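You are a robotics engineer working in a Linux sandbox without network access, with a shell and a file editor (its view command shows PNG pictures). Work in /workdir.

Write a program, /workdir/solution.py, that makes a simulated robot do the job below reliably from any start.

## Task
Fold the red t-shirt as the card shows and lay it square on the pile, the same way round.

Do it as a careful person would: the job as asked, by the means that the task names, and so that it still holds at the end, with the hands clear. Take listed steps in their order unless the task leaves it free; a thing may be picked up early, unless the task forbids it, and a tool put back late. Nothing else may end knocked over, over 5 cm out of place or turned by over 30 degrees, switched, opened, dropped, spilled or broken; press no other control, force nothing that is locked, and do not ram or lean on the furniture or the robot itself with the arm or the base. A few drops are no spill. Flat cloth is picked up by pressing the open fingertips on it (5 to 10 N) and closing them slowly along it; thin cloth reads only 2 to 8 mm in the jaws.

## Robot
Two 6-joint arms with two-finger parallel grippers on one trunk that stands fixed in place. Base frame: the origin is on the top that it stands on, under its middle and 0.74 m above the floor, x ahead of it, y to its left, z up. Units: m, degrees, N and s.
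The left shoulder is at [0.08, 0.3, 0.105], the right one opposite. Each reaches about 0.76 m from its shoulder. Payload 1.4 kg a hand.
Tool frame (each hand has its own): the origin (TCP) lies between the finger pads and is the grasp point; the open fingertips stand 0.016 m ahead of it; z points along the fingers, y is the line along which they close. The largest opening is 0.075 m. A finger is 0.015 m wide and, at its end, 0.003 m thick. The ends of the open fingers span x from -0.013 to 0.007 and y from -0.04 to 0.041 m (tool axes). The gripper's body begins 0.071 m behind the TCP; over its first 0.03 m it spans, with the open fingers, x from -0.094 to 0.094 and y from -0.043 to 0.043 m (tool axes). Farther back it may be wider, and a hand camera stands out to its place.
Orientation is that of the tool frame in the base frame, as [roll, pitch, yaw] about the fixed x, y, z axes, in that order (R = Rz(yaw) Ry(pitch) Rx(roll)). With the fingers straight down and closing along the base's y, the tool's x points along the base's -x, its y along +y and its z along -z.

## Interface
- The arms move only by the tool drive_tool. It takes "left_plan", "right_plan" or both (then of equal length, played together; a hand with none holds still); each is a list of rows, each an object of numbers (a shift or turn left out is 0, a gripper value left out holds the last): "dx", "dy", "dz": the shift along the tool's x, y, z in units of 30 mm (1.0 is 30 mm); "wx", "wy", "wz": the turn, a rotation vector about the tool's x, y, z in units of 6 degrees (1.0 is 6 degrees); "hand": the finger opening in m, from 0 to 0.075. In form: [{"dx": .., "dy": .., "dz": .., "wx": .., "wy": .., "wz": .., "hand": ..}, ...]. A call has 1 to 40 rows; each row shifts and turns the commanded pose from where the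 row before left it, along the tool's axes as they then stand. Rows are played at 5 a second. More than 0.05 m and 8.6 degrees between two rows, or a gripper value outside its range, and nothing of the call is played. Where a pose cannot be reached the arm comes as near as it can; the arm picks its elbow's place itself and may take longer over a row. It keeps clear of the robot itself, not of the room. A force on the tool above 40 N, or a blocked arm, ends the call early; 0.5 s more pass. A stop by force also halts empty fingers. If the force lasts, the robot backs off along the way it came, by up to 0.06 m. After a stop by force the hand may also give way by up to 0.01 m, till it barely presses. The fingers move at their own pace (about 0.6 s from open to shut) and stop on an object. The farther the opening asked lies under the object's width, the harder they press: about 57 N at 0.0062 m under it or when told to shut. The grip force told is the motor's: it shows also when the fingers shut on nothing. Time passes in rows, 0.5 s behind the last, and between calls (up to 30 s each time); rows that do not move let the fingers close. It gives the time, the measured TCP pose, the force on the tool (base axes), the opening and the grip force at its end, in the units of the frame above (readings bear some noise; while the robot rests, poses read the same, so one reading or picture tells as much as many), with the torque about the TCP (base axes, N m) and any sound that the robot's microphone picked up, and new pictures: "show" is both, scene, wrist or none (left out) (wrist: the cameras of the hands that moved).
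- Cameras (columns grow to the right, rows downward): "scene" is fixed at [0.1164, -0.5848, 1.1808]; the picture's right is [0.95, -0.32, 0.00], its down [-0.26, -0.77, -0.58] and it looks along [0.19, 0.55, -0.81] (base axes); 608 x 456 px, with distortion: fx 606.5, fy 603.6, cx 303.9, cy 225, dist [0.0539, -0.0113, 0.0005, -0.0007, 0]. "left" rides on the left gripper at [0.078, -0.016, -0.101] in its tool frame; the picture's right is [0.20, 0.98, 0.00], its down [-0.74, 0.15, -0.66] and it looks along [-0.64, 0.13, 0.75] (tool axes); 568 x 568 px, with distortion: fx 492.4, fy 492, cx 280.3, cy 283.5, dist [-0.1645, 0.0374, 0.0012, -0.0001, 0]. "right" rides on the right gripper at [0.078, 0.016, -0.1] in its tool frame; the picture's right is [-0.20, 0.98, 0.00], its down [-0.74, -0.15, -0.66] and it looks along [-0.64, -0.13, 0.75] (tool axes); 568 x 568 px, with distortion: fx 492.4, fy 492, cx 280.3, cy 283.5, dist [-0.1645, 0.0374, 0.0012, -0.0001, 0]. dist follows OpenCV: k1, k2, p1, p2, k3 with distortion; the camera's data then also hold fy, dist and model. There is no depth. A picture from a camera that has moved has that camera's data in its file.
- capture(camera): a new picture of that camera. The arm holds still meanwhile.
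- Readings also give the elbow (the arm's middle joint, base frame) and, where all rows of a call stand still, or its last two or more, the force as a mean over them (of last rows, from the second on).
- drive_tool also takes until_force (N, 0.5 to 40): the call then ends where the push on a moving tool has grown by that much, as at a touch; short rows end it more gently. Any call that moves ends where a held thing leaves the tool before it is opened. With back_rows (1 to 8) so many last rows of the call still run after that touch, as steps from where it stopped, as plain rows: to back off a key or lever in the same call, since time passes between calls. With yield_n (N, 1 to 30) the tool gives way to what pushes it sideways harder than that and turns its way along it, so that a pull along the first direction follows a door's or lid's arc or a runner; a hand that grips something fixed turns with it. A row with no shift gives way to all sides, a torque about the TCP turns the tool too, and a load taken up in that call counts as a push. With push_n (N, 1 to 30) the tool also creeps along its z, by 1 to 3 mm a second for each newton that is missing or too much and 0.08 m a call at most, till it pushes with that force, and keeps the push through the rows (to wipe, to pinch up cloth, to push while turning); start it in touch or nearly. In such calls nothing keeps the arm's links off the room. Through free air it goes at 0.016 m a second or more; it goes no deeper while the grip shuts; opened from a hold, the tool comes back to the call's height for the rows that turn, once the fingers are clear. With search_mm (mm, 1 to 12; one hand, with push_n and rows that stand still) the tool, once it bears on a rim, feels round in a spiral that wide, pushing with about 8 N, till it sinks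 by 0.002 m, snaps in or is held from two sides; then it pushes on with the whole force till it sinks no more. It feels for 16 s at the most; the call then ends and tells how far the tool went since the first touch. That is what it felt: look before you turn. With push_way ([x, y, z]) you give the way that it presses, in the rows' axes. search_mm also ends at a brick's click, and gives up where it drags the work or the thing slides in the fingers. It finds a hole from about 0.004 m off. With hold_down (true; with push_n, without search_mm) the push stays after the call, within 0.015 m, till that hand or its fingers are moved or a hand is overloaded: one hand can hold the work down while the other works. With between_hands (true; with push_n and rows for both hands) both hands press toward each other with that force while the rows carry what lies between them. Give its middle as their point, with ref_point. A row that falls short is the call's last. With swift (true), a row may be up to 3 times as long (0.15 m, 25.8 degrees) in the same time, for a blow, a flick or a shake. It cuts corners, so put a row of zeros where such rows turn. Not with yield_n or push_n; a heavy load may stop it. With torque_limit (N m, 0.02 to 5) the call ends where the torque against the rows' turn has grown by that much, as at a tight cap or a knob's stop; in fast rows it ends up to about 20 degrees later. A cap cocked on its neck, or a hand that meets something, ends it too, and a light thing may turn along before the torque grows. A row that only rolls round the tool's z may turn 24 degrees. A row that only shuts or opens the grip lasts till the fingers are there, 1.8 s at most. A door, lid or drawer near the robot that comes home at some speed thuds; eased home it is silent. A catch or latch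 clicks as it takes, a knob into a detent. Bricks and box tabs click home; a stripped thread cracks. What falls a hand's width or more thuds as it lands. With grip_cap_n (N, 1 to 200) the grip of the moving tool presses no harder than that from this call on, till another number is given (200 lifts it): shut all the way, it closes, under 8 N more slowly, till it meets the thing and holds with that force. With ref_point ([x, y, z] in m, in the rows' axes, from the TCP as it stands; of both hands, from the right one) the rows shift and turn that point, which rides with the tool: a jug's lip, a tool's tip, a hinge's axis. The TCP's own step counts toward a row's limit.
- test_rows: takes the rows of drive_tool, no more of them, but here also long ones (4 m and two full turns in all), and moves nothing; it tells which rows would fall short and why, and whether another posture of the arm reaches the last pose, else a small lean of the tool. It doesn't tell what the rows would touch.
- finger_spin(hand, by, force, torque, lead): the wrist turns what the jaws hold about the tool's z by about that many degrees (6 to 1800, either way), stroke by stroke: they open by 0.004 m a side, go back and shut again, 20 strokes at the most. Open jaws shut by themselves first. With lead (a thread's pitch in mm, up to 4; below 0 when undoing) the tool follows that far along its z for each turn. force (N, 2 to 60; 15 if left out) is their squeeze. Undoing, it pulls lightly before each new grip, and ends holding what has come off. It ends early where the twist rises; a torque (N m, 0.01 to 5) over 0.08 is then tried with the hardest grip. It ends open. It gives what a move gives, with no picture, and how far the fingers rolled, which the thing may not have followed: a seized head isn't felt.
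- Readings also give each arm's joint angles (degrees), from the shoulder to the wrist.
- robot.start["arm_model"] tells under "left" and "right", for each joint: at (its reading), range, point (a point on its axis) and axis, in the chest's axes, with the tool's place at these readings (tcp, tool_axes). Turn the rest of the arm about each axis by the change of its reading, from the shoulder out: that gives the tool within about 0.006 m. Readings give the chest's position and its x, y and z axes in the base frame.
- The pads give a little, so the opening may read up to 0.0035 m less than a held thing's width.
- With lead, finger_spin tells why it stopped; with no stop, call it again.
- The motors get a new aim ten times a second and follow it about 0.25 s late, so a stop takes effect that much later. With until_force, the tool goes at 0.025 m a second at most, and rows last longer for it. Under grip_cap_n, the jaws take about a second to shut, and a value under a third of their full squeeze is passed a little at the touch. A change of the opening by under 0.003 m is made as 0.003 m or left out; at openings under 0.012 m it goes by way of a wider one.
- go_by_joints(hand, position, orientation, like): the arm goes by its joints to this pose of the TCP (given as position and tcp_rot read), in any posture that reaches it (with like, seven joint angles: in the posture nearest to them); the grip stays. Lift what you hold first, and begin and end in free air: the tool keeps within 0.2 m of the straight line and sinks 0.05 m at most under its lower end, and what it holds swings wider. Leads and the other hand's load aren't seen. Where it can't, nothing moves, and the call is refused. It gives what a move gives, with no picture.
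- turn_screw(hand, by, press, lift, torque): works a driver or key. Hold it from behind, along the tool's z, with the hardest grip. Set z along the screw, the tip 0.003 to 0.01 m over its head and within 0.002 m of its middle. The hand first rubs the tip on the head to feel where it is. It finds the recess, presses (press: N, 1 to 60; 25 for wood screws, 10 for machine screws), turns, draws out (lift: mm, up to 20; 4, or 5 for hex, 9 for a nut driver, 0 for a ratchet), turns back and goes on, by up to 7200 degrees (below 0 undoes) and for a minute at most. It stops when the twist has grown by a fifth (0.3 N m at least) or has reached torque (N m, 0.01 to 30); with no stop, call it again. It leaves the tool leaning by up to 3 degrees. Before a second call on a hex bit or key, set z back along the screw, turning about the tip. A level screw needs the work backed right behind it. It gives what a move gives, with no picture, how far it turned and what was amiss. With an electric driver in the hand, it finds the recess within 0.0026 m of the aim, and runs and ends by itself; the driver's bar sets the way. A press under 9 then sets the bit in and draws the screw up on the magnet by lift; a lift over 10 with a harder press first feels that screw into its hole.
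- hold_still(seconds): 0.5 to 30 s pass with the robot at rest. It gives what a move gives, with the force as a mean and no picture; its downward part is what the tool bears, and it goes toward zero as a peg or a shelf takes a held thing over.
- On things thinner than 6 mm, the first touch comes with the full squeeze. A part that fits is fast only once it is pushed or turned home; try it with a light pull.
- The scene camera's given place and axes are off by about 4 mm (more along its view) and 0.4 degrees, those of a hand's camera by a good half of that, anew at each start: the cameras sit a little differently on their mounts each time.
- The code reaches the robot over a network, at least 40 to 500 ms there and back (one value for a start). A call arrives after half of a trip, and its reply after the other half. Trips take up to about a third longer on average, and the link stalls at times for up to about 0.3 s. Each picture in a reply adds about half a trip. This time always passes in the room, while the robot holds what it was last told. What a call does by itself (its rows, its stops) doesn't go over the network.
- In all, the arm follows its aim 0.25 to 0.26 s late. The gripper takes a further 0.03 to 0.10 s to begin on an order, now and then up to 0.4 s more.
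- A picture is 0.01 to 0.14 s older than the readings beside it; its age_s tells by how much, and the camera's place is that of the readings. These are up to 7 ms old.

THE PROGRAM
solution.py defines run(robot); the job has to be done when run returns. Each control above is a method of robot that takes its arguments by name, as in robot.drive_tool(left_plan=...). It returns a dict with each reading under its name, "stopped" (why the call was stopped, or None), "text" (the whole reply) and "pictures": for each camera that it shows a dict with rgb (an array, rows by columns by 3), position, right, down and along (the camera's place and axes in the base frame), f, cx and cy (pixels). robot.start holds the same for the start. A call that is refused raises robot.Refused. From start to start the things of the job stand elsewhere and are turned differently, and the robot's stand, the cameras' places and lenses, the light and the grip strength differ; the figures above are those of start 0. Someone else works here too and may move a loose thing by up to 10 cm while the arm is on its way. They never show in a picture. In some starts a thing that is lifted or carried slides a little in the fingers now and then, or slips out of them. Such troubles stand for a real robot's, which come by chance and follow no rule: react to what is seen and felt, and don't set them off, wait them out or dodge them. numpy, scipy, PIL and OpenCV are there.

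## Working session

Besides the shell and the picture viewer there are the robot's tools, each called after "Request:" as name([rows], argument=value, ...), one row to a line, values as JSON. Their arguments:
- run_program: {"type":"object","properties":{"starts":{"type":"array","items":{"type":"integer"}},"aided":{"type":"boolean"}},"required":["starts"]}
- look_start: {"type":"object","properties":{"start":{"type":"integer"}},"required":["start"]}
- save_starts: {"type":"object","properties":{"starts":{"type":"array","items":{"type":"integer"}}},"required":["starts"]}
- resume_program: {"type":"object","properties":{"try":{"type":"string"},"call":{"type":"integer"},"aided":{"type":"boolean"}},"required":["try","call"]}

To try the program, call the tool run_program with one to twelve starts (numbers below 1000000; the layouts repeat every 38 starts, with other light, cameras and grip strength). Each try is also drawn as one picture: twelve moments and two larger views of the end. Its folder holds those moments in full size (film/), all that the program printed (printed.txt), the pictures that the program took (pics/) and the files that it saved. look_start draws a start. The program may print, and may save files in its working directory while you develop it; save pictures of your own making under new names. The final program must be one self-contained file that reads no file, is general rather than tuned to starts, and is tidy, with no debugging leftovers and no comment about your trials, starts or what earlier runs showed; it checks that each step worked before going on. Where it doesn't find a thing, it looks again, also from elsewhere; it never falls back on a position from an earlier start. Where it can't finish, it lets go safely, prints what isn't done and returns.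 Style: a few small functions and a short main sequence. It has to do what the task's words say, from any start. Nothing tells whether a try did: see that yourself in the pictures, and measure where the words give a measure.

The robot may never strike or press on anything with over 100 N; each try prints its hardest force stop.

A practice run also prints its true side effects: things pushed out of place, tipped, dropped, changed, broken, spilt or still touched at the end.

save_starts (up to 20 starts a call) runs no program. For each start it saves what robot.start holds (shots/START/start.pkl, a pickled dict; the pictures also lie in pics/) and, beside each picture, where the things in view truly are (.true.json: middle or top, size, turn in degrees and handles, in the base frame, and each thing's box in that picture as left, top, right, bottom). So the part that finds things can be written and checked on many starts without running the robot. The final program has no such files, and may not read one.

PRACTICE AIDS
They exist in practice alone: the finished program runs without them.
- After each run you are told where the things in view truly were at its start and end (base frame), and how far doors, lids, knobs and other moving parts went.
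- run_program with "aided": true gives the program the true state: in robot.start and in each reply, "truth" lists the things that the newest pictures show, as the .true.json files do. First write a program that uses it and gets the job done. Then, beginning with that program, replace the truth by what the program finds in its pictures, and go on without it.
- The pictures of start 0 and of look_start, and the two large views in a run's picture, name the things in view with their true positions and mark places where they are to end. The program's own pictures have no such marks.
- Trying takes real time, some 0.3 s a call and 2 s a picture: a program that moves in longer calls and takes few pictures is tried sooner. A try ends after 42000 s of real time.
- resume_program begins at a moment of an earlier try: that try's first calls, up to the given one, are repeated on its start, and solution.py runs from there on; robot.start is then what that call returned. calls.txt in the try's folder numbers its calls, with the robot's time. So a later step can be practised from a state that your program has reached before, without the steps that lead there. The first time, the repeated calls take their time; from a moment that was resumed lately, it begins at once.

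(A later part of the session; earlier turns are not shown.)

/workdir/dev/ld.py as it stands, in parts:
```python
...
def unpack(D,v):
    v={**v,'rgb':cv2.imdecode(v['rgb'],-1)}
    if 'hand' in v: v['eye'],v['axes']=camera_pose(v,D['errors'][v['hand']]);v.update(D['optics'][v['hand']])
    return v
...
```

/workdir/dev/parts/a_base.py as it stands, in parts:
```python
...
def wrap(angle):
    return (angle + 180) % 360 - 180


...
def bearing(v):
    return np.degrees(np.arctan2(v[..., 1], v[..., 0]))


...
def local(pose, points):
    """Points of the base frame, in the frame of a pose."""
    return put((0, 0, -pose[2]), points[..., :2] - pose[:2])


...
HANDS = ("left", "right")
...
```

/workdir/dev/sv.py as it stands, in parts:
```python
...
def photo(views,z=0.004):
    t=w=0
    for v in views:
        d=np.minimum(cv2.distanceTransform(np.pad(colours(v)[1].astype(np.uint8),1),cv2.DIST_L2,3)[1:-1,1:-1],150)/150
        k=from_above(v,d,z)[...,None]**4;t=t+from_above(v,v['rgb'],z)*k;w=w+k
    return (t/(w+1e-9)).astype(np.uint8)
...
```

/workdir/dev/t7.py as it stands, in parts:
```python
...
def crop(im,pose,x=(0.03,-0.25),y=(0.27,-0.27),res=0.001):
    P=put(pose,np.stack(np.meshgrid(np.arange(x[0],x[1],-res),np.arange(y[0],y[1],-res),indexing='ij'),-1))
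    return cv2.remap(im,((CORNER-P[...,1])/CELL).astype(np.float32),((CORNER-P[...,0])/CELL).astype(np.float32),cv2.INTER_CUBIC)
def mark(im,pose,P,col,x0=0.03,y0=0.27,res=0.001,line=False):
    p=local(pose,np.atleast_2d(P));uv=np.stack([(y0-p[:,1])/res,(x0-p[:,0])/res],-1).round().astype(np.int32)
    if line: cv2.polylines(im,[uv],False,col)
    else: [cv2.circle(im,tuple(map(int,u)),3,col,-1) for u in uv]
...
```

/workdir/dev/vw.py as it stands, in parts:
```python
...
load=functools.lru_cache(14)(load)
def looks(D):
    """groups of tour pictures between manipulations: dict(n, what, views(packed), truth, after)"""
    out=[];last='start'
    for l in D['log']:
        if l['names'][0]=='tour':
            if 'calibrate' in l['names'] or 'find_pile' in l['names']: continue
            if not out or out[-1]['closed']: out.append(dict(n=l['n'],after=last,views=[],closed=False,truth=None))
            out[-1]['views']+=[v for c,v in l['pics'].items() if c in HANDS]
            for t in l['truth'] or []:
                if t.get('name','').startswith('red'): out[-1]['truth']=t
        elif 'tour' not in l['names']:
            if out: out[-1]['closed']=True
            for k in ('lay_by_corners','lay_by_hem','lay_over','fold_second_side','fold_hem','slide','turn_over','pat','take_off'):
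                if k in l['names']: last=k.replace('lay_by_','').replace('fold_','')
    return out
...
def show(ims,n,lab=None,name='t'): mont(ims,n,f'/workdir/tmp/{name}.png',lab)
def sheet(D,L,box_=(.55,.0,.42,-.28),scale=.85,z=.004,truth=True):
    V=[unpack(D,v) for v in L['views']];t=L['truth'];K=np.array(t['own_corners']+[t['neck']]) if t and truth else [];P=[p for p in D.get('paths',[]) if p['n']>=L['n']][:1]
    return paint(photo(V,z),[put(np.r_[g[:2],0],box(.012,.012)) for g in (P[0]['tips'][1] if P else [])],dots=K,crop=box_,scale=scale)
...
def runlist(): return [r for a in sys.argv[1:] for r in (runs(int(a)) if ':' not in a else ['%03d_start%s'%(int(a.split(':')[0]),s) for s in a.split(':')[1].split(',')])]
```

View /workdir/tmp/t.png

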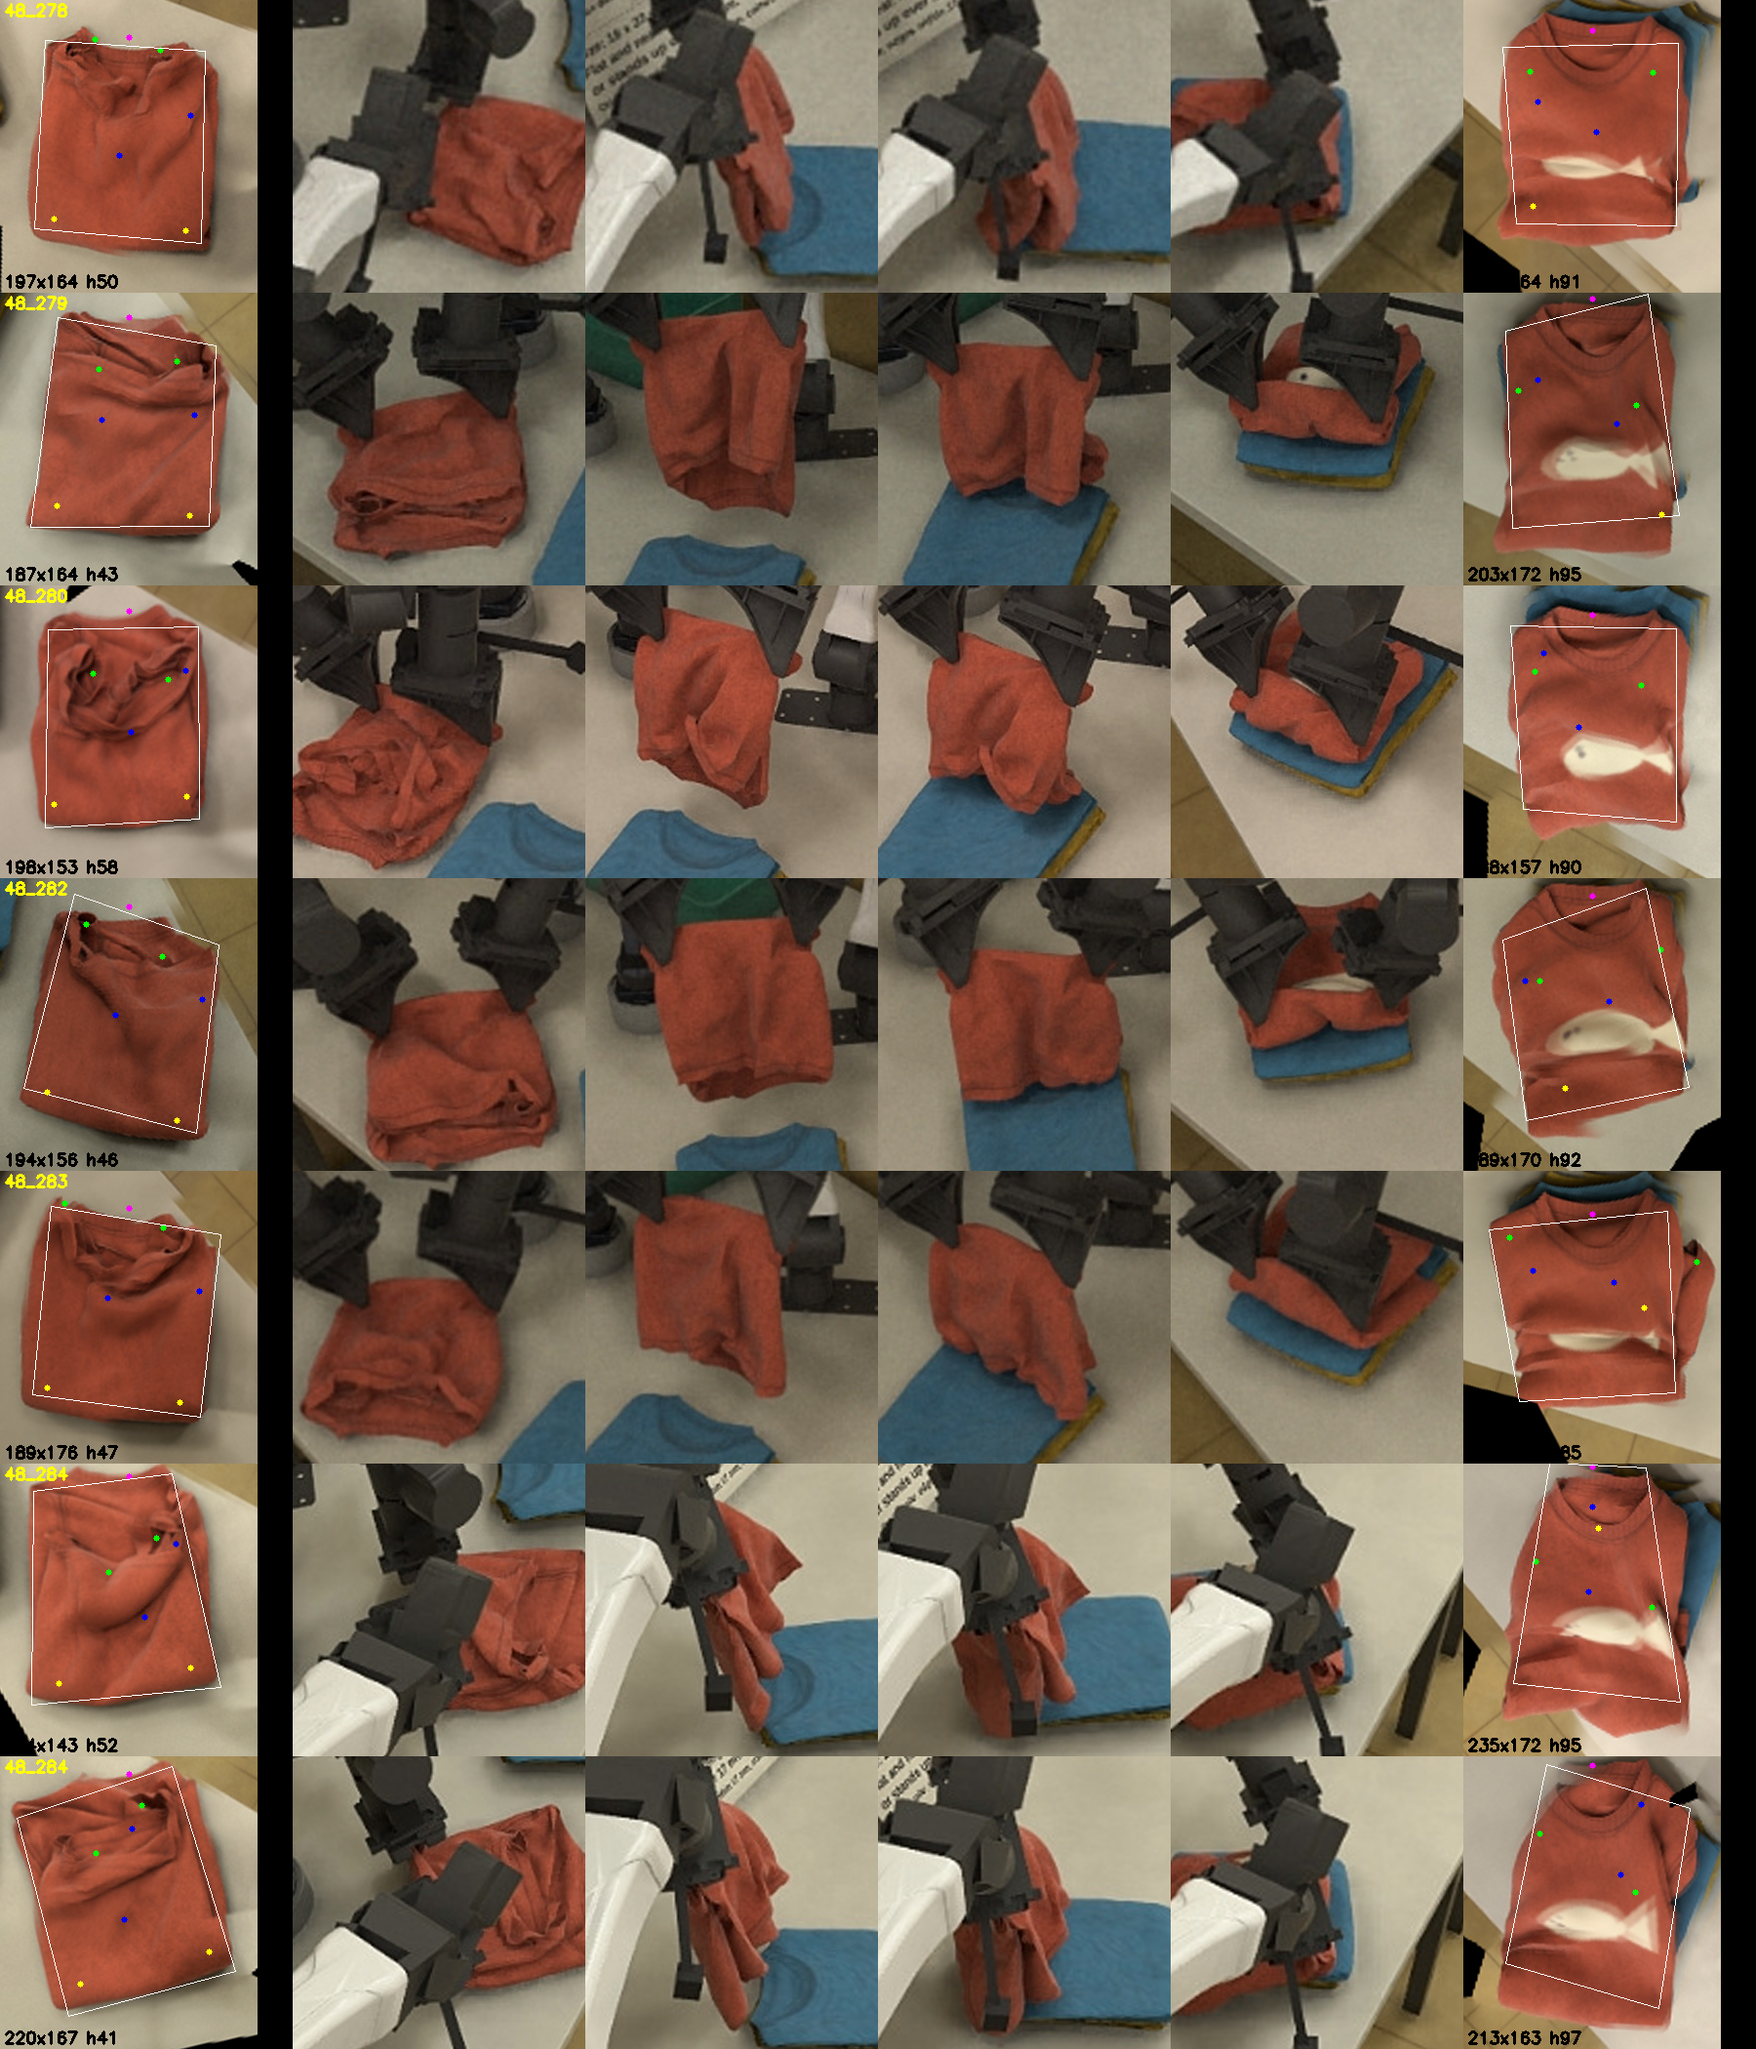

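```bash
cd /workdir; for f in $(ls -d runs/*/solution.py); do grep -A1 -h -E "^def (turn_over|flip|turn_onto|stack|lay_on_pile)" $f | grep '"""' | sed "s|^|$(echo $f | cut -c6-8) |"; done | sort -u | awk '{n=$1; $1=""; a[$0]=a[$0]" "n} END{for(k in a) print a[k], k}' | sort; ls dev | tr '\n' ' '; ls runs | cut -c1-3 | uniq -c | awk '{printf "%s:%s ",$2,$1}'
```

```text
 023 024 027  """Where the packet is to lie before and after it is turned over."""
 028 029 030 031 032 033 034  """Lifts the packet by its fold and lays it down on its other face."""
 028 029 030 031 032 033 034 035 036 037 038 039 040 041 042 043 044 045 046 047 048  """Where the packet and the pile are to lie, so that both hands can turn the one over onto the other."""
 035  """Draws the pile within reach of both hands, turns the packet over onto it and pushes it back to its place."""
 035 036 037 038 039 040 041 042 043 044 045 046 047 048  """Lifts the packet by its fold and lays it on the pile, on its other face."""
 036 037 038 039 040 041 042 043 044 045 046 047 048  """Draws the pile within reach of both hands and turns the packet over onto it; returns its pose there."""
 048  """Rough cost of the hands' way with a packet: high up and far out they have to lean, which wrings it."""
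E3.py E4.py __pycache__ all4.sh c10.py c11.py c12.py c13.py c4.py c5.py c6.py c7.py c8.py c9.py cal.py cal2.py cal3.py col.py d1.py d2.py d3.py dry.py ed.py edges.py ev.py ex.py fake.py fk2.py fk3.py fk4.py harness.py hf.py job.py k3.py kin.py kin2.py lay.py ld.py lib.py lv.py m3.py mkflip.sh mot.py mot2.py old1 parts place.py plan.py pr.py pr2.py q.py rm.py rp.py rz.py s.py see.py sp.py sq.py sv.py t1.py t10.py t11.py t12.py t13.py t14.py t15.py t16.py t17.py t18.py t19.py t2.py t20.py t21.py t22.py t23.py t24.py t25.py t26.py t27.py t28.py t29.py t3.py t30.py t31.py t32.py t33.py t34.py t35.py t36.py t4.py t40.py t41.py t42.py t43.py t44.py t45.py t46.py t47.py t48.py t49.py t5.py t50.py t51.py t52.py t53.py t54.py t55.py t56.py t57.py t58.py t59.py t6.py t60.py t61.py t62.py t63.py t64.py t65.py t66.py t67.py t68.py t69.py t7.py t70.py t71.py t72.py t73.py t74.py t75.py t76.py t77.py t78.py t79.py t8.py t80.py t81.py t82.py t83.py t9.py tp.py troom.py tv.py util.py vw.py x_end.py x_flip.py x_full.py x_half.py x_log.py x_percept.py x_pile.py x_res.py x_short.py 004:1 005:4 006:2 007:1 008:8 009:6 010:1 011:1 012:6 013:12 014:12 015:1 016:1 017:1 018:1 019:1 020:1 021:1 022:12 023:12 024:4 025:1 026:1 027:4 028:1 029:1 030:1 031:1 032:1 033:1 034:1 035:12 036:12 037:9 038:9 039:5 040:12 041:1 042:1 043:1 044:1 045:1 046:1 047:12 048:12 928:1 
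```

```bash
cd /workdir/dev; cat parts/e_plan.py
```

```text
# ---------------------------------------------------------------------------------------------------- planning

HOVER = 0.09
DETOURS = grid([0.2, 0.5, 0.8], [0, -25, 25], [0, -20], [0, -20, 20], [0, -30], [0], [0])
LEANS = grid(np.arange(-40, 100, 8), np.arange(-36, 37, 12))


@dataclass
class Path:
    """Tips and axes of the hands: above the cloth, on it, along their way, and twice on leaving it."""
    hands: tuple
    tips: np.ndarray
    axes: np.ndarray
    spins: list
    cost: np.ndarray

    def step(self, k, shift=0.0, width=None, **options):
        tips = narrowed(self.tips[k], width) if width else self.tips[k]
        return Step(dict(zip(self.hands, zip(tips + shift, self.axes[k]))), **options)

    def steps(self, first, last, speed, spin=60, press=0):
        return [self.step(k, speed=speed, spin=spin, press=press) for k in range(len(self.tips))[first:last]]


def narrowed(pairs, width):
    middle = pairs.mean(-2, keepdims=True)
    return middle + unit(pairs - middle) * width / 2


def heading(pairs):
    """For each of a row of pairs of points, the direction from the second to the first."""
    return np.unwrap(bearing(pairs[:, 0] - pairs[:, 1]), period=360)[:, None]


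def nearer_hand(point):
    return "left" if point[1] > 0 else "right"


def stretch(hand, points):
    """Rough cost of a hand being too far out, too near its foot or behind the trunk."""
    foot, flat, z = BASE[hand][:2], points[..., :2], np.minimum(points[..., 2], 0.2)
    return (excess(norm(flat - foot) - 0.45 - z / 2, 0.075) + excess(0.2 + z / 4 - norm(flat - foot), 0.03)
            + excess(0.16 - off_line(np.zeros(2), foot, flat), 0.03) + excess(0.1 - flat[..., 0], 0.02))


def strain(pairs):
    """Rough cost of the worst of a row of (left, right) places of the hands."""
    left, right, a, b = level(pairs[..., 0, :]), level(pairs[..., 1, :]), level(BASE["left"]), level(BASE["right"])

    def parts(p, q, r, s):
        return np.cross(q - p, r - p)[..., 2] * np.cross(q - p, s - p)[..., 2] < 0

    apart = np.minimum(off_line(left, b, right), off_line(right, a, left))
    return (stretch("left", pairs[..., 0, :]) + stretch("right", pairs[..., 1, :])
            + excess(np.minimum(0.22, norm(left - right)) - apart, 0.035)
            + 50 * (parts(a, left, b, right) & parts(b, right, a, left))).max(-1)


def least_strain(pairs):
    return np.minimum(strain(pairs), strain(pairs[..., ::-1, :]))


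def left_first(pairs):
    """The slice that gives each hand the points of a row of pairs that suit it."""
    return slice(None, None, 1 if strain(pairs) < strain(pairs[:, ::-1]) else -1)


def risk(room, centres):
    """Cost of an arm's balls being near the robot or the room."""
    return excess(0.035 - own_gap(centres), 0.009) + np.minimum(excess(0.04 - room.clearance(centres), 0.014), 80)


def rated(room, hand, tips, axes):
    """Joint angles, balls and cost of poses."""
    q, margin = joints_for(hand, tips, axes)
    centres = balls(hand, q)
    return q, centres, excess(12 - margin, 5) + risk(room, centres)


def postures(room, hand, tips, yaw, wish, spins):
    """Axes, balls, cost and roll for each spin of the fingers, each point of a path and each lean of the hand."""
    out = np.unwrap(bearing(tips - BASE[hand]), period=360)
    wanted = np.unwrap(yaw, period=360) - out
    wanted = wrap(wanted[1] + spins[:, None]) + wanted - wanted[1]
    roll = np.clip(wanted, -105, 105)
    leans = toward(out - 90)[:, None] * LEANS[:, :1] + toward(out)[:, None] * LEANS[:, 1:]
    axes, touching = turn(leans) @ tool(out + roll)[:, :, None], tips[:, 2] == tips[1, 2]
    axes[:, touching] = tool((yaw[touching] + spins[:, None])[..., None], np.linspace(-44, 44, len(LEANS)))
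    q, centres, cost = rated(room, hand, tips[:, None], axes)
    care = np.where(tips[:, 2] < 0.1, 4, 0.5) + 8 * touching
    cost += (1 - dot(axes[..., 2], wish[:, None])) * care[:, None]
    cost += ((wanted - roll) ** 2 * care / 4000 + (wrap(2 * spins[:, None]) / 60) ** 2 / len(tips))[..., None]
    return axes, centres, cost, q[..., 5]


def smoothest(axes, cost, roll, line):
    """Indices of the spin and of the leans that make the cheapest smooth path, which turns little against line."""
    fingers, held, total, back = axes[..., 2], line[:, None, None] @ axes, cost[:, 0], []
    for k in range(1, cost.shape[1]):
        bend = np.abs(1 - fingers[:, k] @ np.swapaxes(fingers[:, k - 1], 1, 2))
        flips = np.abs(roll[:, k, :, None] - roll[:, k - 1, None]) > 120
        wringing = norm(held[:, k] - np.swapaxes(held[:, k - 1], 1, 2)) if line.any() else 0
        ways = total[:, None] + (120 if k == 1 else 20) * bend ** 1.5 + 100 * flips + wringing
        back.append(ways.argmin(-1))
        total = ways.min(-1) + cost[:, k]
    spin, *leans = np.unravel_index(total.argmin(), total.shape)
    for best in back[::-1]:
        leans.insert(0, best[spin, leans[0]])
    return spin, np.arange(len(leans)), leans


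def clash(a, b):
    return excess(0.035 - gap(a, b), 0.011)


def near_parked(hand, centres):
    """Cost of an arm's balls being near the other arm, which is parked."""
    return clash(centres, balls(HANDS[1 - HANDS.index(hand)], PARKED))


def plan(room, hands, tips, yaw, lean=0.45, slack=15, spins=None, steady=0):
    """Finds the hands' orientations along tips (point, hand), which begin on the cloth and end where it is let go.

    The fingers close across yaw, give or take slack. At the end they point back by lean toward where they came
    from; with a lean below zero they point ahead all the way. steady is the cost of their wringing the cloth, that
    is, of turning by a radian against the line between the hands.
    """
    back = lean * unit(level(tips[-1] - tips[-2]))
    out = tips[-1] + 0.03 * unit(UP + back) + 0.006 * unit(back)
    yaw = np.pad(yaw + 0 * tips[..., 0], ((1, 2), (0, 0)), "edge")
    above = narrowed(tips[0], max(norm(tips[0, 0] - tips[0, -1]), 0.19)) + HOVER * UP
    tips = np.r_[[above], tips, [out, out + 0.07 * UP]]
    inward = level(tips[:, ::-1] - tips)
    wish = unit(inward) * np.clip((0.24 - norm(inward)) * 3.5, 0, 0.45)[..., None] - UP
    wish[-4 if lean > 0 else 0:-1] -= back
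    spins = spins or [grid(np.arange(-slack, slack + 1, 15), [0, 180]).sum(1)] * len(hands)
    axes, centres, cost, roll = zip(*[postures(room, hand, tips[:, i], yaw[:, i], unit(wish[:, i]), spins[i])
                                      for i, hand in enumerate(hands)])
    if len(hands) == 1:
        cost = [cost[0] + near_parked(*hands, *centres)]
    line = steady * unit(inward[:, 0])
    picks, meeting = [smoothest(*own, line) for own in zip(axes, cost, roll)], 0
    for i in (0, 1, 0) * (len(hands) - 1):
        other = centres[1 - i][picks[1 - i]]
        if clash(centres[i][picks[i]], other).sum() > 0.1:
            picks[i] = smoothest(axes[i], cost[i] + clash(centres[i], other[:, None]), roll[i], line)
        both = np.array([centres[i][picks[i]], other])
        meeting = np.maximum(clash(*both), np.r_[clash(*(both[:, :-1] + both[:, 1:]) / 2), 0])
    axes = np.stack([a[pick] for a, pick in zip(axes, picks)], 1)
    total = meeting + room.brushing(tips).sum(1) + sum(c[pick] for c, pick in zip(cost, picks))
    total[1:] += norm(np.diff(line[:, None, None] @ axes, axis=0)).sum((1, 2))
    return Path(hands, tips, axes, [s[[pick[0]]] for s, pick in zip(spins, picks)], total)


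def best_of(paths):
    return min(paths, key=lambda path: path.cost.sum())


def detours(room, starts, goals):
    """For both hands, joint angles to pass on the way to their goals, so as to keep off the room and each other."""
    vias, centres, cost, share = [], [], [], np.linspace(0, 1, 6)[1:, None]
    for hand in HANDS:
        start, goal = starts[hand], goals.get(hand, starts[hand])
        options = DETOURS if hand in goals else DETOURS[:1]
        via = np.clip(start + (goal - start) * options[:, :1] + options[:, 1:], LOW + 1, HIGH - 1)[:, None]
        centres.append(balls(hand, np.concatenate([start + (via - start) * share, via + (goal - via) * share], 1)))
        cost.append((risk(room, centres[-1]) + excess(0.12 - centres[-1][..., :2, 2].min(-1), 0.02)).sum(1)
                    + norm(options[:, 1:]) / 10 + np.abs(options[:, 0] - 0.5))
        vias.append(via[:, 0])
    left, right = [np.argsort(c)[:20] for c in cost]
    total = cost[0][left, None] + cost[1][right] + clash(centres[0][left, None], centres[1][right]).sum(-1)
    i, j = np.unravel_index(total.argmin(), total.shape)
    return {hand: via for hand, via in zip(HANDS, (vias[0][left[i]], vias[1][right[j]])) if hand in goals}


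def sights(room, hand, target, distances):
    """Joint angles, camera place, slant and cost of each way in which a hand's camera can look at the target."""
    slant, side, spin, far = grid(np.arange(0, 57, 8), np.arange(0, 360, 30), np.arange(0, 360, 15), distances).T
    mount, ray = vec(0.081, -0.016 * SIDE[hand], -0.117), unit(vec(-0.45, 0.1 * SIDE[hand], 0.88))
    axes = turn(toward(side), slant) @ tool(spin) @ turn(unit(np.cross(ray, UP)), np.degrees(np.arccos(ray[2])))
    eyes = target - far[:, None] * (axes @ ray)
    tips = eyes - axes @ mount
    q, centres, cost = rated(room, hand, tips, axes)
    return q, eyes, slant, cost + near_parked(hand, centres) + 15 * (0.4 - far) + excess(0.16 - tips[:, 2], 0.02)


def view_postures(room, hand, target, count):
    """Joint angles from which a hand's camera looks down on the target from different sides."""
    q, eyes, slant, cost = sights(room, hand, target, [0.35, 0.4])
    chosen = []
    for _ in range(count):
        chosen.append((cost + slant / 10).argmin())
        cost += 4 * np.exp(-(norm(eyes - eyes[chosen[-1]]) / 0.12) ** 2)
    return q[chosen]


def overhead_posture(room, target):
    """The hand and the joint angles with which a camera best looks straight down on the target."""
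    options = []
    for hand in HANDS:
        q, _, slant, cost = sights(room, hand, target, [0.25, 0.3])
        options.append(((cost + slant).min(), hand, q[(cost + slant).argmin()]))
    return min(options)[1:]
```

```bash
cd /workdir/dev; cat > t84.py <<'E'
# strip before the hem fold, packet after it
from vw import *
ims=[];lab=[]
for r in runlist():
    D=load(r);L=looks(D)
    for k,x in enumerate(L):
        if x['after']!='hem' or L[k-1]['after']!='second_side': continue
        s=L[k-1];t=s['truth'];K=np.array(t['own_corners']+[t['neck']]);ang=bearing(K[4]-K[:2].mean(0));c=(K[4]+K[:2].mean(0))/2;g=np.r_[c[:2],ang]
        o=[]
        for st,z in ((s,.008),(x,.015)):
            t=st['truth'];K=np.array(t['own_corners']+[t['neck']])
            im=crop(photo([unpack(D,v) for v in st['views']],z),g,(.25,-.25),(.125,-.125),.001);m=lambda P,c,**k:mark(im,g,P,c,.25,.125,.001,**k)
            m(K[:2],(0,255,0));m(K[2:4],(0,0,255));m(K[4],(255,0,255));P=[p for p in D['paths'] if p['n']>=s['n']][0]['tips'];m(P[1 if st is s else -3],(255,255,0));o+=[im]
        ims+=o;lab+=[r[1:].replace('start',''),'']
show(ims,8,lab)
E
python t84.py 48
```

```text
(no output)
```

View /workdir/tmp/t.png

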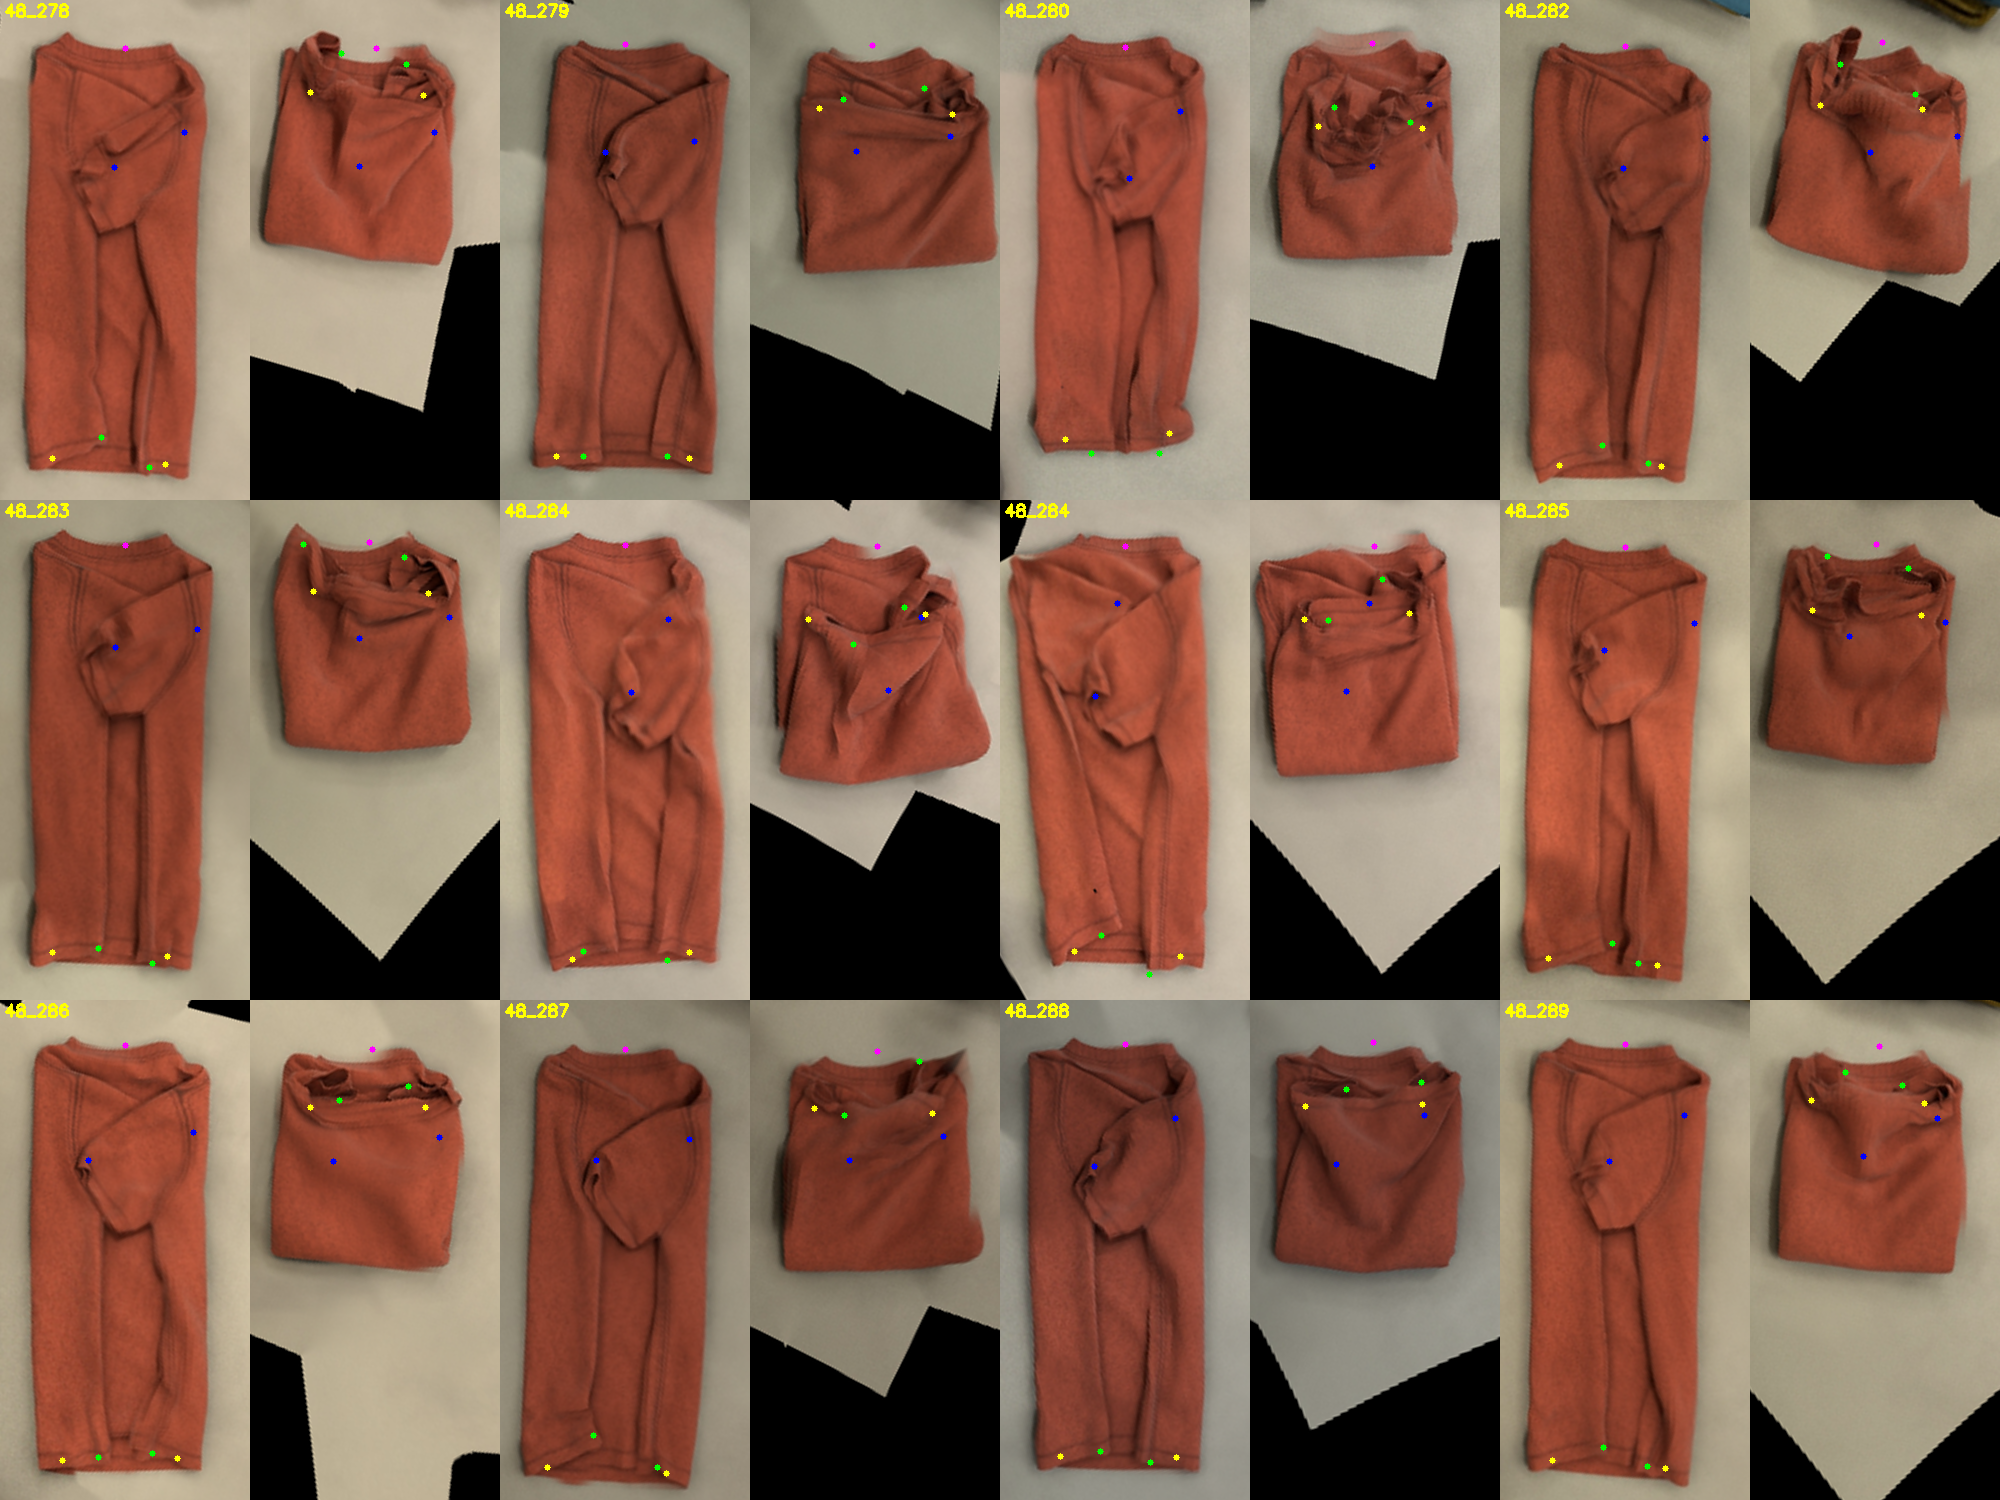

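```bash
cd /workdir/dev; cat > t85.py <<'E'
# landing in the true blue's frame
from vw import *
I=lambda v:np.round(np.ravel(v)*1e3).astype(int).tolist()
for r in runlist():
    D=load(r);G=D['log']
    for i,l in enumerate(G):
        if l['names'][:2]!=['pinch','turn_over']: continue
        def tr(k,name,step=1):
            while True:
                t=next((t for t in G[k]['truth'] or [] if name in t['name']),None) if G[k]['pics'] else None
                if t: return t
                k+=step
        ps=lambda t:np.r_[t['centre'][:2],t['yaw']+90]
        g=ps(tr(i,'blue',-1));g2=ps(tr(i+5,'blue'));T=[p for p in D['paths'] if p['n']<l['n']][-1]['tips']
        o=['aim',I(local(g,T[-3])[:,:2])]
        for k in (i+2,i+3):
            o+=['| e',I((local(g,np.array([G[k]['tips'][h][0] for h in HANDS]))-local(g,T[8 if k==i+2 else -3]))[:,:2]),'nk',I(local(g,np.array(tr(k,'red')['neck']))[:2])]
        t=tr(i+5,'red')
        print(r[1:].replace('start',''),*o,'| blue',I(local(g,g2)[:2]),int(wrap(g2[2]-g[2])),'nk',I(local(g2,np.array(t['neck']))[:2]),'c',I(local(g2,np.array(t['centre']))[:2]))
E
python t85.py 48 47; sed -n 60,398p parts/a_base.py | grep -n "def \|class " 
```

```text
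48_278 aim [-66, -68, -66, 68] | e [-1, 2, -5, -1] nk [112, 6] | e [0, 1, -1, -4] nk [83, 27] | blue [-1, 1] 0 nk [85, 25] c [-34, 17]
48_279 aim [-81, -64, -80, 72] | e [-1, 1, -3, -4] nk [119, -14] | e [0, 1, 0, -6] nk [109, -1] | blue [-12, 0] 3 nk [120, -10] c [-23, 5]
48_280 aim [-73, -75, -75, 61] | e [-3, 0, -3, -5] nk [80, 7] | e [-1, 0, 2, -9] nk [73, 11] | blue [0, 0] 0 nk [73, 11] c [-47, 9]
48_282 aim [-62, -69, -62, 67] | e [-1, 1, 1, -2] nk [126, -25] | e [3, 3, 1, -4] nk [104, -15] | blue [-8, 0] 1 nk [113, -17] c [-18, 5]
48_283 aim [-62, -71, -63, 65] | e [-3, 0, -2, -3] nk [97, -7] | e [0, 0, 2, -5] nk [77, 6] | blue [-6, 1] 2 nk [83, 2] c [-23, 11]
48_284 aim [-79, -72, -81, 64] | e [-1, 2, -3, 0] nk [118, 37] | e [1, 1, 0, -4] nk [102, 60] | blue [-3, 1] 0 nk [106, 59] c [-36, 20]
48_284 aim [-77, -73, -79, 63] | e [-1, 3, -6, -4] nk [124, 43] | e [0, 2, -3, -5] nk [102, 66] | blue [-13, 0] 1 nk [115, 63] c [-18, 15]
48_285 aim [-62, -68, -62, 68] | e [-4, -1, -1, -3] nk [116, 3] | e [-4, -1, 2, -6] nk [91, 8] | blue [0, 0] 0 nk [91, 8] c [-34, 7]
48_286 aim [-70, -69, -71, 67] | e [1, 3, -2, -1] nk [124, 8] | e [3, 3, 1, -5] nk [93, 11] | blue [-1, 1] 1 nk [95, 8] c [-28, 13]
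48_287 aim [-69, -65, -71, 71] | e [0, 2, -2, -4] nk [117, 7] | e [2, 3, -1, -5] nk [91, 28] | blue [-7, 1] 1 nk [99, 24] c [-27, 10]
48_288 aim [-69, -66, -69, 70] | e [3, -2, -1, -1] nk [124, 6] | e [3, -2, 0, -4] nk [112, 24] | blue [-8, 1] 2 nk [120, 17] c [-20, 13]
48_289 aim [-70, -64, -69, 72] | e [1, 2, -3, -3] nk [125, -7] | e [0, 3, 1, -3] nk [108, -5] | blue [-11, 0] 1 nk [119, -7] c [-14, 2]
47_266 aim [-70, -67, -72, 69] | e [-2, 2, -4, -3] nk [132, -25] | e [4, 4, -2, -7] nk [108, -17] | blue [-4, 0] 0 nk [113, -18] c [-13, -7]
47_268 aim [-76, -73, -77, 63] | e [0, 5, -3, -4] nk [124, 10] | e [3, 3, 2, -5] nk [97, -3] | blue [-9, 0] 1 nk [108, -6] c [-16, -2]
47_269 aim [-69, -72, -72, 64] | e [-1, 6, -6, -4] nk [128, 0] | e [1, 7, 1, -5] nk [104, -19] | blue [-2, 0] 0 nk [107, -21] c [-13, -2]
47_270 aim [-71, -68, -73, 68] | e [-1, 8, -4, -2] nk [125, 20] | e [1, 6, -1, -6] nk [103, 18] | blue [-8, 0] 1 nk [112, 15] c [-14, 4]
47_271 aim [-62, -59, -60, 77] | e [-5, 8, -9, -7] nk [133, 21] | e [2, 4, -1, -7] nk [101, 31] | blue [-4, 0] 0 nk [105, 29] c [-13, -6]
47_272 aim [-70, -79, -69, 57] | e [-1, 3, -8, -6] nk [125, -15] | e [1, -1, -3, -4] nk [93, -23] | blue [-4, -1] 0 nk [97, -23] c [-28, -8]
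47_273 aim [-72, -65, -70, 71] | e [-1, 4, -3, -5] nk [120, -35] | e [-1, 3, 2, -5] nk [92, -36] | blue [-4, 0] 0 nk [96, -36] c [-26, -6]
47_274 aim [-64, -67, -67, 69] | e [-2, 5, 0, -3] nk [125, -31] | e [2, 3, 1, -5] nk [98, -41] | blue [-4, -1] 1 nk [102, -43] c [-21, 5]
47_275 aim [-71, -66, -74, 70] | e [0, 7, -1, -5] nk [123, -4] | e [3, 5, 2, -5] nk [83, -18] | blue [-7, -2] -1 nk [94, -15] c [-15, 1]
47_276 aim [-69, -62, -68, 74] | e [1, 2, -3, -3] nk [118, 3] | e [1, 3, -2, -8] nk [98, 23] | blue [-9, 1] 2 nk [110, 18] c [-20, 12]
47_276 aim [-70, -61, -68, 75] | e [-3, -1, -8, -9] nk [132, -13] | e [4, 1, -9, -12] nk [107, 4] | blue [-11, 1] 2 nk [119, -2] c [-8, -2]
47_277 aim [-67, 64, -65, -72] | e [1, 0, 6, 2] nk [145, -10] | e [7, -4, 9, 6] nk [121, 10] | blue [-1, -1] 1 nk [123, 8] c [7, -2]
4:def turn(axis, angle=1.0):
9:def put(pose, points):
18:def local(pose, points):
23:def shifted(pose, x, y=0.0, angle=0.0):
27:def off_line(p, a, b):
33:def excess(x, scale):
38:def grid(*axes):
58:def tool(yaw, tilt=0.0):
63:def chain(hand, q):
68:    def link(angle):
82:def joints_for(hand, tip, axes, offset=0.0, counted=6):
100:def reach(hand, tip, axes, offset=0.0):
107:def balls(hand, q):
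117:def gap(a, b):
124:def own_gap(b):
133:def levers(hand, q, back=0.0):
141:def sag(hand, q):
146:def posed(hand, q, errors):
161:class Step:
174:class Arms:
180:    def __init__(self, robot):
187:    def read(self, hand):
190:    def sync(self, hand):
194:    def angles(self, hand):
197:    def pose(self, hand):
200:    def span(self):
203:    def holds(self, hand):
206:    def solve(self, hand, tip, axes):
210:    def path(self, hand, goal):
220:    def command(self, hand, q):
225:    def aims(self, step, hands):
238:    def give_up(self, trouble):
244:    def play(self, aims, show):
261:    def go(self, *steps, show="none"):
270:    def anchor(self, hand):
280:    def travel(self, goals, opening=None, show="none"):
285:    def park(self, hands=HANDS):
290:    def view(self, hand):
298:    def placed(self, view):
302:    def tour(self, hand, postures):
312:def signs(hand):
316:def rows_for(start, aims):
328:def rows_needed(hand, path, step):
335:def too_long(row):
```

```bash
cd /workdir/dev; cat parts/c_see.py
```

```text
# ------------------------------------------------------------------------------------------------------ vision

CELL, CORNER = 0.002, 0.85
CELLS = np.stack(np.meshgrid(CORNER - CELL * np.arange(475), CORNER - CELL * np.arange(850), [0.0], indexing="ij"),
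                 -1)[:, :, 0].astype(np.float32)


def at(chart, points):
    """A table chart's values in the cells under the points."""
    row, column = [np.clip(((CORNER - points[..., k]) / CELL + 0.5).astype(int), 0, chart.shape[k] - 1) for k in (0, 1)]
    return chart[row, column]


def depth_in(mask):
    """Distance of each cell from the mask's border, negative outside."""
    inside, outside = [cv2.distanceTransform(m.astype(np.uint8), cv2.DIST_L2, 5) for m in (mask, ~mask)]
    return (np.maximum(inside - 0.5, 0) - np.maximum(outside - 0.5, 0)) * CELL


def stout(mask, radius):
    """A mask without its thin parts."""
    return depth_in(depth_in(mask) > radius) > -radius


def from_above(view, image, z, cells=CELLS):
    """An image of a view, charted onto the level plane at height z."""
    ray = (cells.astype(np.float32) + (z * UP - view["eye"]).astype(np.float32)) @ view["axes"].astype(np.float32)
    x, y = [ray[..., k] / np.maximum(ray[..., 2], 1e-3) for k in (0, 1)]
    k1, k2, p1, p2, _ = map(float, view["dist"])
    r = np.minimum(x * x + y * y, 1.2)
    bulge = 1 + k1 * r + k2 * r * r
    column = view["cx"] + view["f"] * (x * bulge + 2 * p1 * x * y + p2 * (r + 2 * x * x))
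    row = view["cy"] + view["fy"] * (y * bulge + p1 * (r + 2 * y * y) + 2 * p2 * x * y)
    column, row = np.clip([column, row], -2, 2000).astype(np.float32)
    return cv2.remap(image.astype(np.float32), column, row, cv2.INTER_LINEAR)


def tints(view, blur=0.8):
    """Logarithms of red over green, blue over green, and green."""
    shares = (cv2.GaussianBlur(view["rgb"], (0, 0), blur) + np.float32(4)) / np.float32(view["white"] + 4)
    red, green, blue = np.moveaxis(np.log(shares), -1, 0)
    return red - green, blue - green, green


def is_red(view):
    return tints(view)[0] > 0.39


def is_blue(view):
    red, blue, _ = tints(view)
    return (blue - red > 0.35) & (blue > 0.06)


def votes(views, test, z):
    """For each cell, how many views pass the test there and how many fail it."""
    tally = 0
    for view in views:
        passed = test(view)
        tally = tally + from_above(view, np.dstack([passed, ~passed]) & view["unhidden"][..., None], z)
    return tally[..., 0], tally[..., 1]


def relief(views, cells, levels):
    """For each cell, the level at which the views agree best on the cloth's weave, and how well they do."""
    weaves, scores = [], []
    for view in views:
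        red = np.log(view["rgb"][..., 0].astype(np.float32) + 8)
        weave = cv2.GaussianBlur(red, (0, 0), 0.9) - cv2.GaussianBlur(red, (0, 0), 4)
        weave /= np.sqrt(cv2.GaussianBlur(weave ** 2, (0, 0), 5) + 1e-5)
        weaves.append(np.dstack([weave, np.ones_like(weave)]) * view["unhidden"][..., None])
    for z in levels:
        charts = np.array([from_above(view, weave, z, cells) for view, weave in zip(views, weaves)])
        pairs = cv2.GaussianBlur(charts.sum(0) ** 2 - (charts ** 2).sum(0), (0, 0), 6)
        scores.append(pairs[..., 0] / (pairs[..., 1] + 0.6))
    return levels[np.argmax(scores, 0)], np.max(scores, 0)


class Shape:
    """The outline, at height z, of the largest thing that has the tested colour in the views."""

    def __init__(self, views, test, z, doubt=0.0):
        yes, no = votes(views, test, z)
        coloured = ndimage.binary_opening((yes > 0.5) & (no < 0.5 + doubt * yes))
        self.views, self.test, self.z, self.unseen = views, test, z, yes + no < 0.5
        self.mask = ndimage.binary_fill_holes(largest(coloured, yes))
        if self.mask.sum() * CELL ** 2 < 0.005:
            raise Failed("a shirt was not found")
        self.holes = self.mask & (yes < 0.5) & (no > 0.5)
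        self.depth, self.centre = depth_in(self.mask), CELLS[self.mask].mean(0, dtype=float)
        cells = max(cv2.findContours(self.mask.astype(np.uint8), cv2.RETR_EXTERNAL, cv2.CHAIN_APPROX_NONE)[0], key=len)
        self.rim = ndimage.gaussian_filter1d(CELLS[cells[:, 0, 1], cells[:, 0, 0]].astype(float), 1.5, 0, mode="wrap")

    def inside(self, points):
        cells = [(CORNER - points[..., k]) / CELL for k in (0, 1)]
        return ndimage.map_coordinates(self.depth, cells, order=1, mode="nearest")

    def strayed(self, views):
        """The share of the colour that newer views show near the shape, but well outside it."""
        yes = votes(views, self.test, self.z)[0]
        return yes[(-0.13 < self.depth) & (self.depth < -0.03)].sum() / (yes[self.depth > -0.13].sum() + 500)

    def edge(self, point, inward):
        """Where a line through the point, going inward, enters the shape."""
        line = point + np.arange(-0.04, 0.07, 0.001)[:, None] * inward
        within = self.inside(line) > 0
        if within[0] or not within.any():
            raise Missed("the shirt's edge is not where it should be")
        return line[within.argmax()]

    def extreme(self, pose, direction, x=(-1, 1), y=(-1, 1)):
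        """The rim's farthest point in a direction, within the given ranges, all in the frame of a pose."""
        p = local(pose, self.rim)
        p = p[(x[0] < p[:, 0]) & (p[:, 0] < x[1]) & (y[0] < p[:, 1]) & (p[:, 1] < y[1])]
        if not len(p):
            raise Failed("the shirt is not where it should be")
        return p[dot(p, vec(*direction)).argmax()]

    def extent(self, pose):
        """The corners of the rectangle that the shape fills, in the frame of a pose; small tips don't count."""
        low, high = np.percentile(local(pose, CELLS[self.mask])[:, :2], [2, 98], axis=0)
        return low - (high - low) / 48, high + (high - low) / 48

    def tips(self, radius=0.03):
        """The rim's corners, the directions in which they point, and their angles."""
        cells = CELLS[self.mask]
        round_ = [cells[near] for near in cKDTree(cells).query_ball_point(self.rim, radius)]
        share = np.array([len(near) for near in round_]) * CELL ** 2 / (np.pi * radius ** 2)
        share = ndimage.gaussian_filter1d(share, 2, mode="wrap")
        corners = np.flatnonzero((share == ndimage.minimum_filter1d(share, 31, mode="wrap")) & (share < 0.42))
        return self.rim[corners], unit(self.rim[corners] - [round_[k].mean(0) for k in corners]), 360 * share[corners]

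    def border(self, pose, side, xs):
        """How far the rim lies from a pose's x axis, on one side of it, at each of xs."""
        return np.array([side * self.extreme(pose, (0, side), x=(x - 0.008, x + 0.008))[1] for x in xs])

    def misfit(self, poses, points, normals, scale=0.007):
        """From 0 where the outline lies on the rim to 1 where it is far outside, and more where it is within."""
        depths = self.inside(put(poses, points + np.array([-0.006, 0.006, 0.018])[:, None, None] * normals))
        misses = (depths[..., :2, :] - [[0.006], [-0.006]]) ** 2
        return (misses / (misses + scale ** 2)).mean((-1, -2)) + 2 * (depths[..., 2, :] > 0).mean(-1)

    def fit(self, outline, near=None, within=(0.1, 0.1, 30)):
        """The pose at which a piece of outline best lies on the rim, and its misfit."""
        points, normals = along(outline)
        if near is None:
            rim, outward = along(self.rim, 0.01)
            k = np.linspace(0, len(points) - 1, 9).astype(int)[1:-1]
            angles = (bearing(outward)[:, None] - bearing(normals[k])).ravel()
            places = np.repeat(rim, len(k), 0) - dot(turn(UP, angles), np.tile(points[k], (len(rim), 1))[:, None])
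            poses = np.c_[places[:, :2], angles]
        else:
            offsets = grid(*[np.linspace(-1, 1, 11)] * 3) * within
            poses = np.c_[put(near, offsets[:, :2])[:, :2], near[2] + offsets[:, 2]]
        middle = points.mean(0)
        poses[:, :2], points = put(poses, middle)[:, :2], points - middle
        poses = poses[np.argsort(self.misfit(poses, points, normals, 0.012))[:12]]
        for size in np.repeat([0.003, 0.0015, 0.0007], 3):
            tried = poses[:, None] + size * grid(*[[0, -1, 1]] * 3) * [1, 1, 400]
            miss = self.misfit(tried, points, normals)
            poses = tried[np.arange(len(poses)), miss.argmin(1)]
        return shifted(poses[miss.min(1).argmin()], *-middle[:2]), miss.min()


def along(corners, step=0.012):
    """Evenly spaced points and outward normals along a line of corners that runs anticlockwise."""
    corners = put((0, 0, 0), corners)
    way = np.r_[0, np.cumsum(norm(np.diff(corners, axis=0)))]
    marks = np.arange(step / 2, way[-1], step)
    behind, points, ahead = [np.stack([np.interp(marks + d, way, c) for c in corners.T], -1)
                             for d in (-step / 2, 0, step / 2)]
    return points, np.cross(unit(ahead - behind), UP)


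def beyond(pose, size, points):
    """How far points lie outside a rectangle; negative within it."""
    return (np.abs(local(pose, points)[..., :2]) - np.divide(size, 2)).max(-1)


def box(length, width):
    return np.array([(1, -1), (1, 1), (-1, 1), (-1, -1), (1, -1)]) * (length / 2, width / 2)
```

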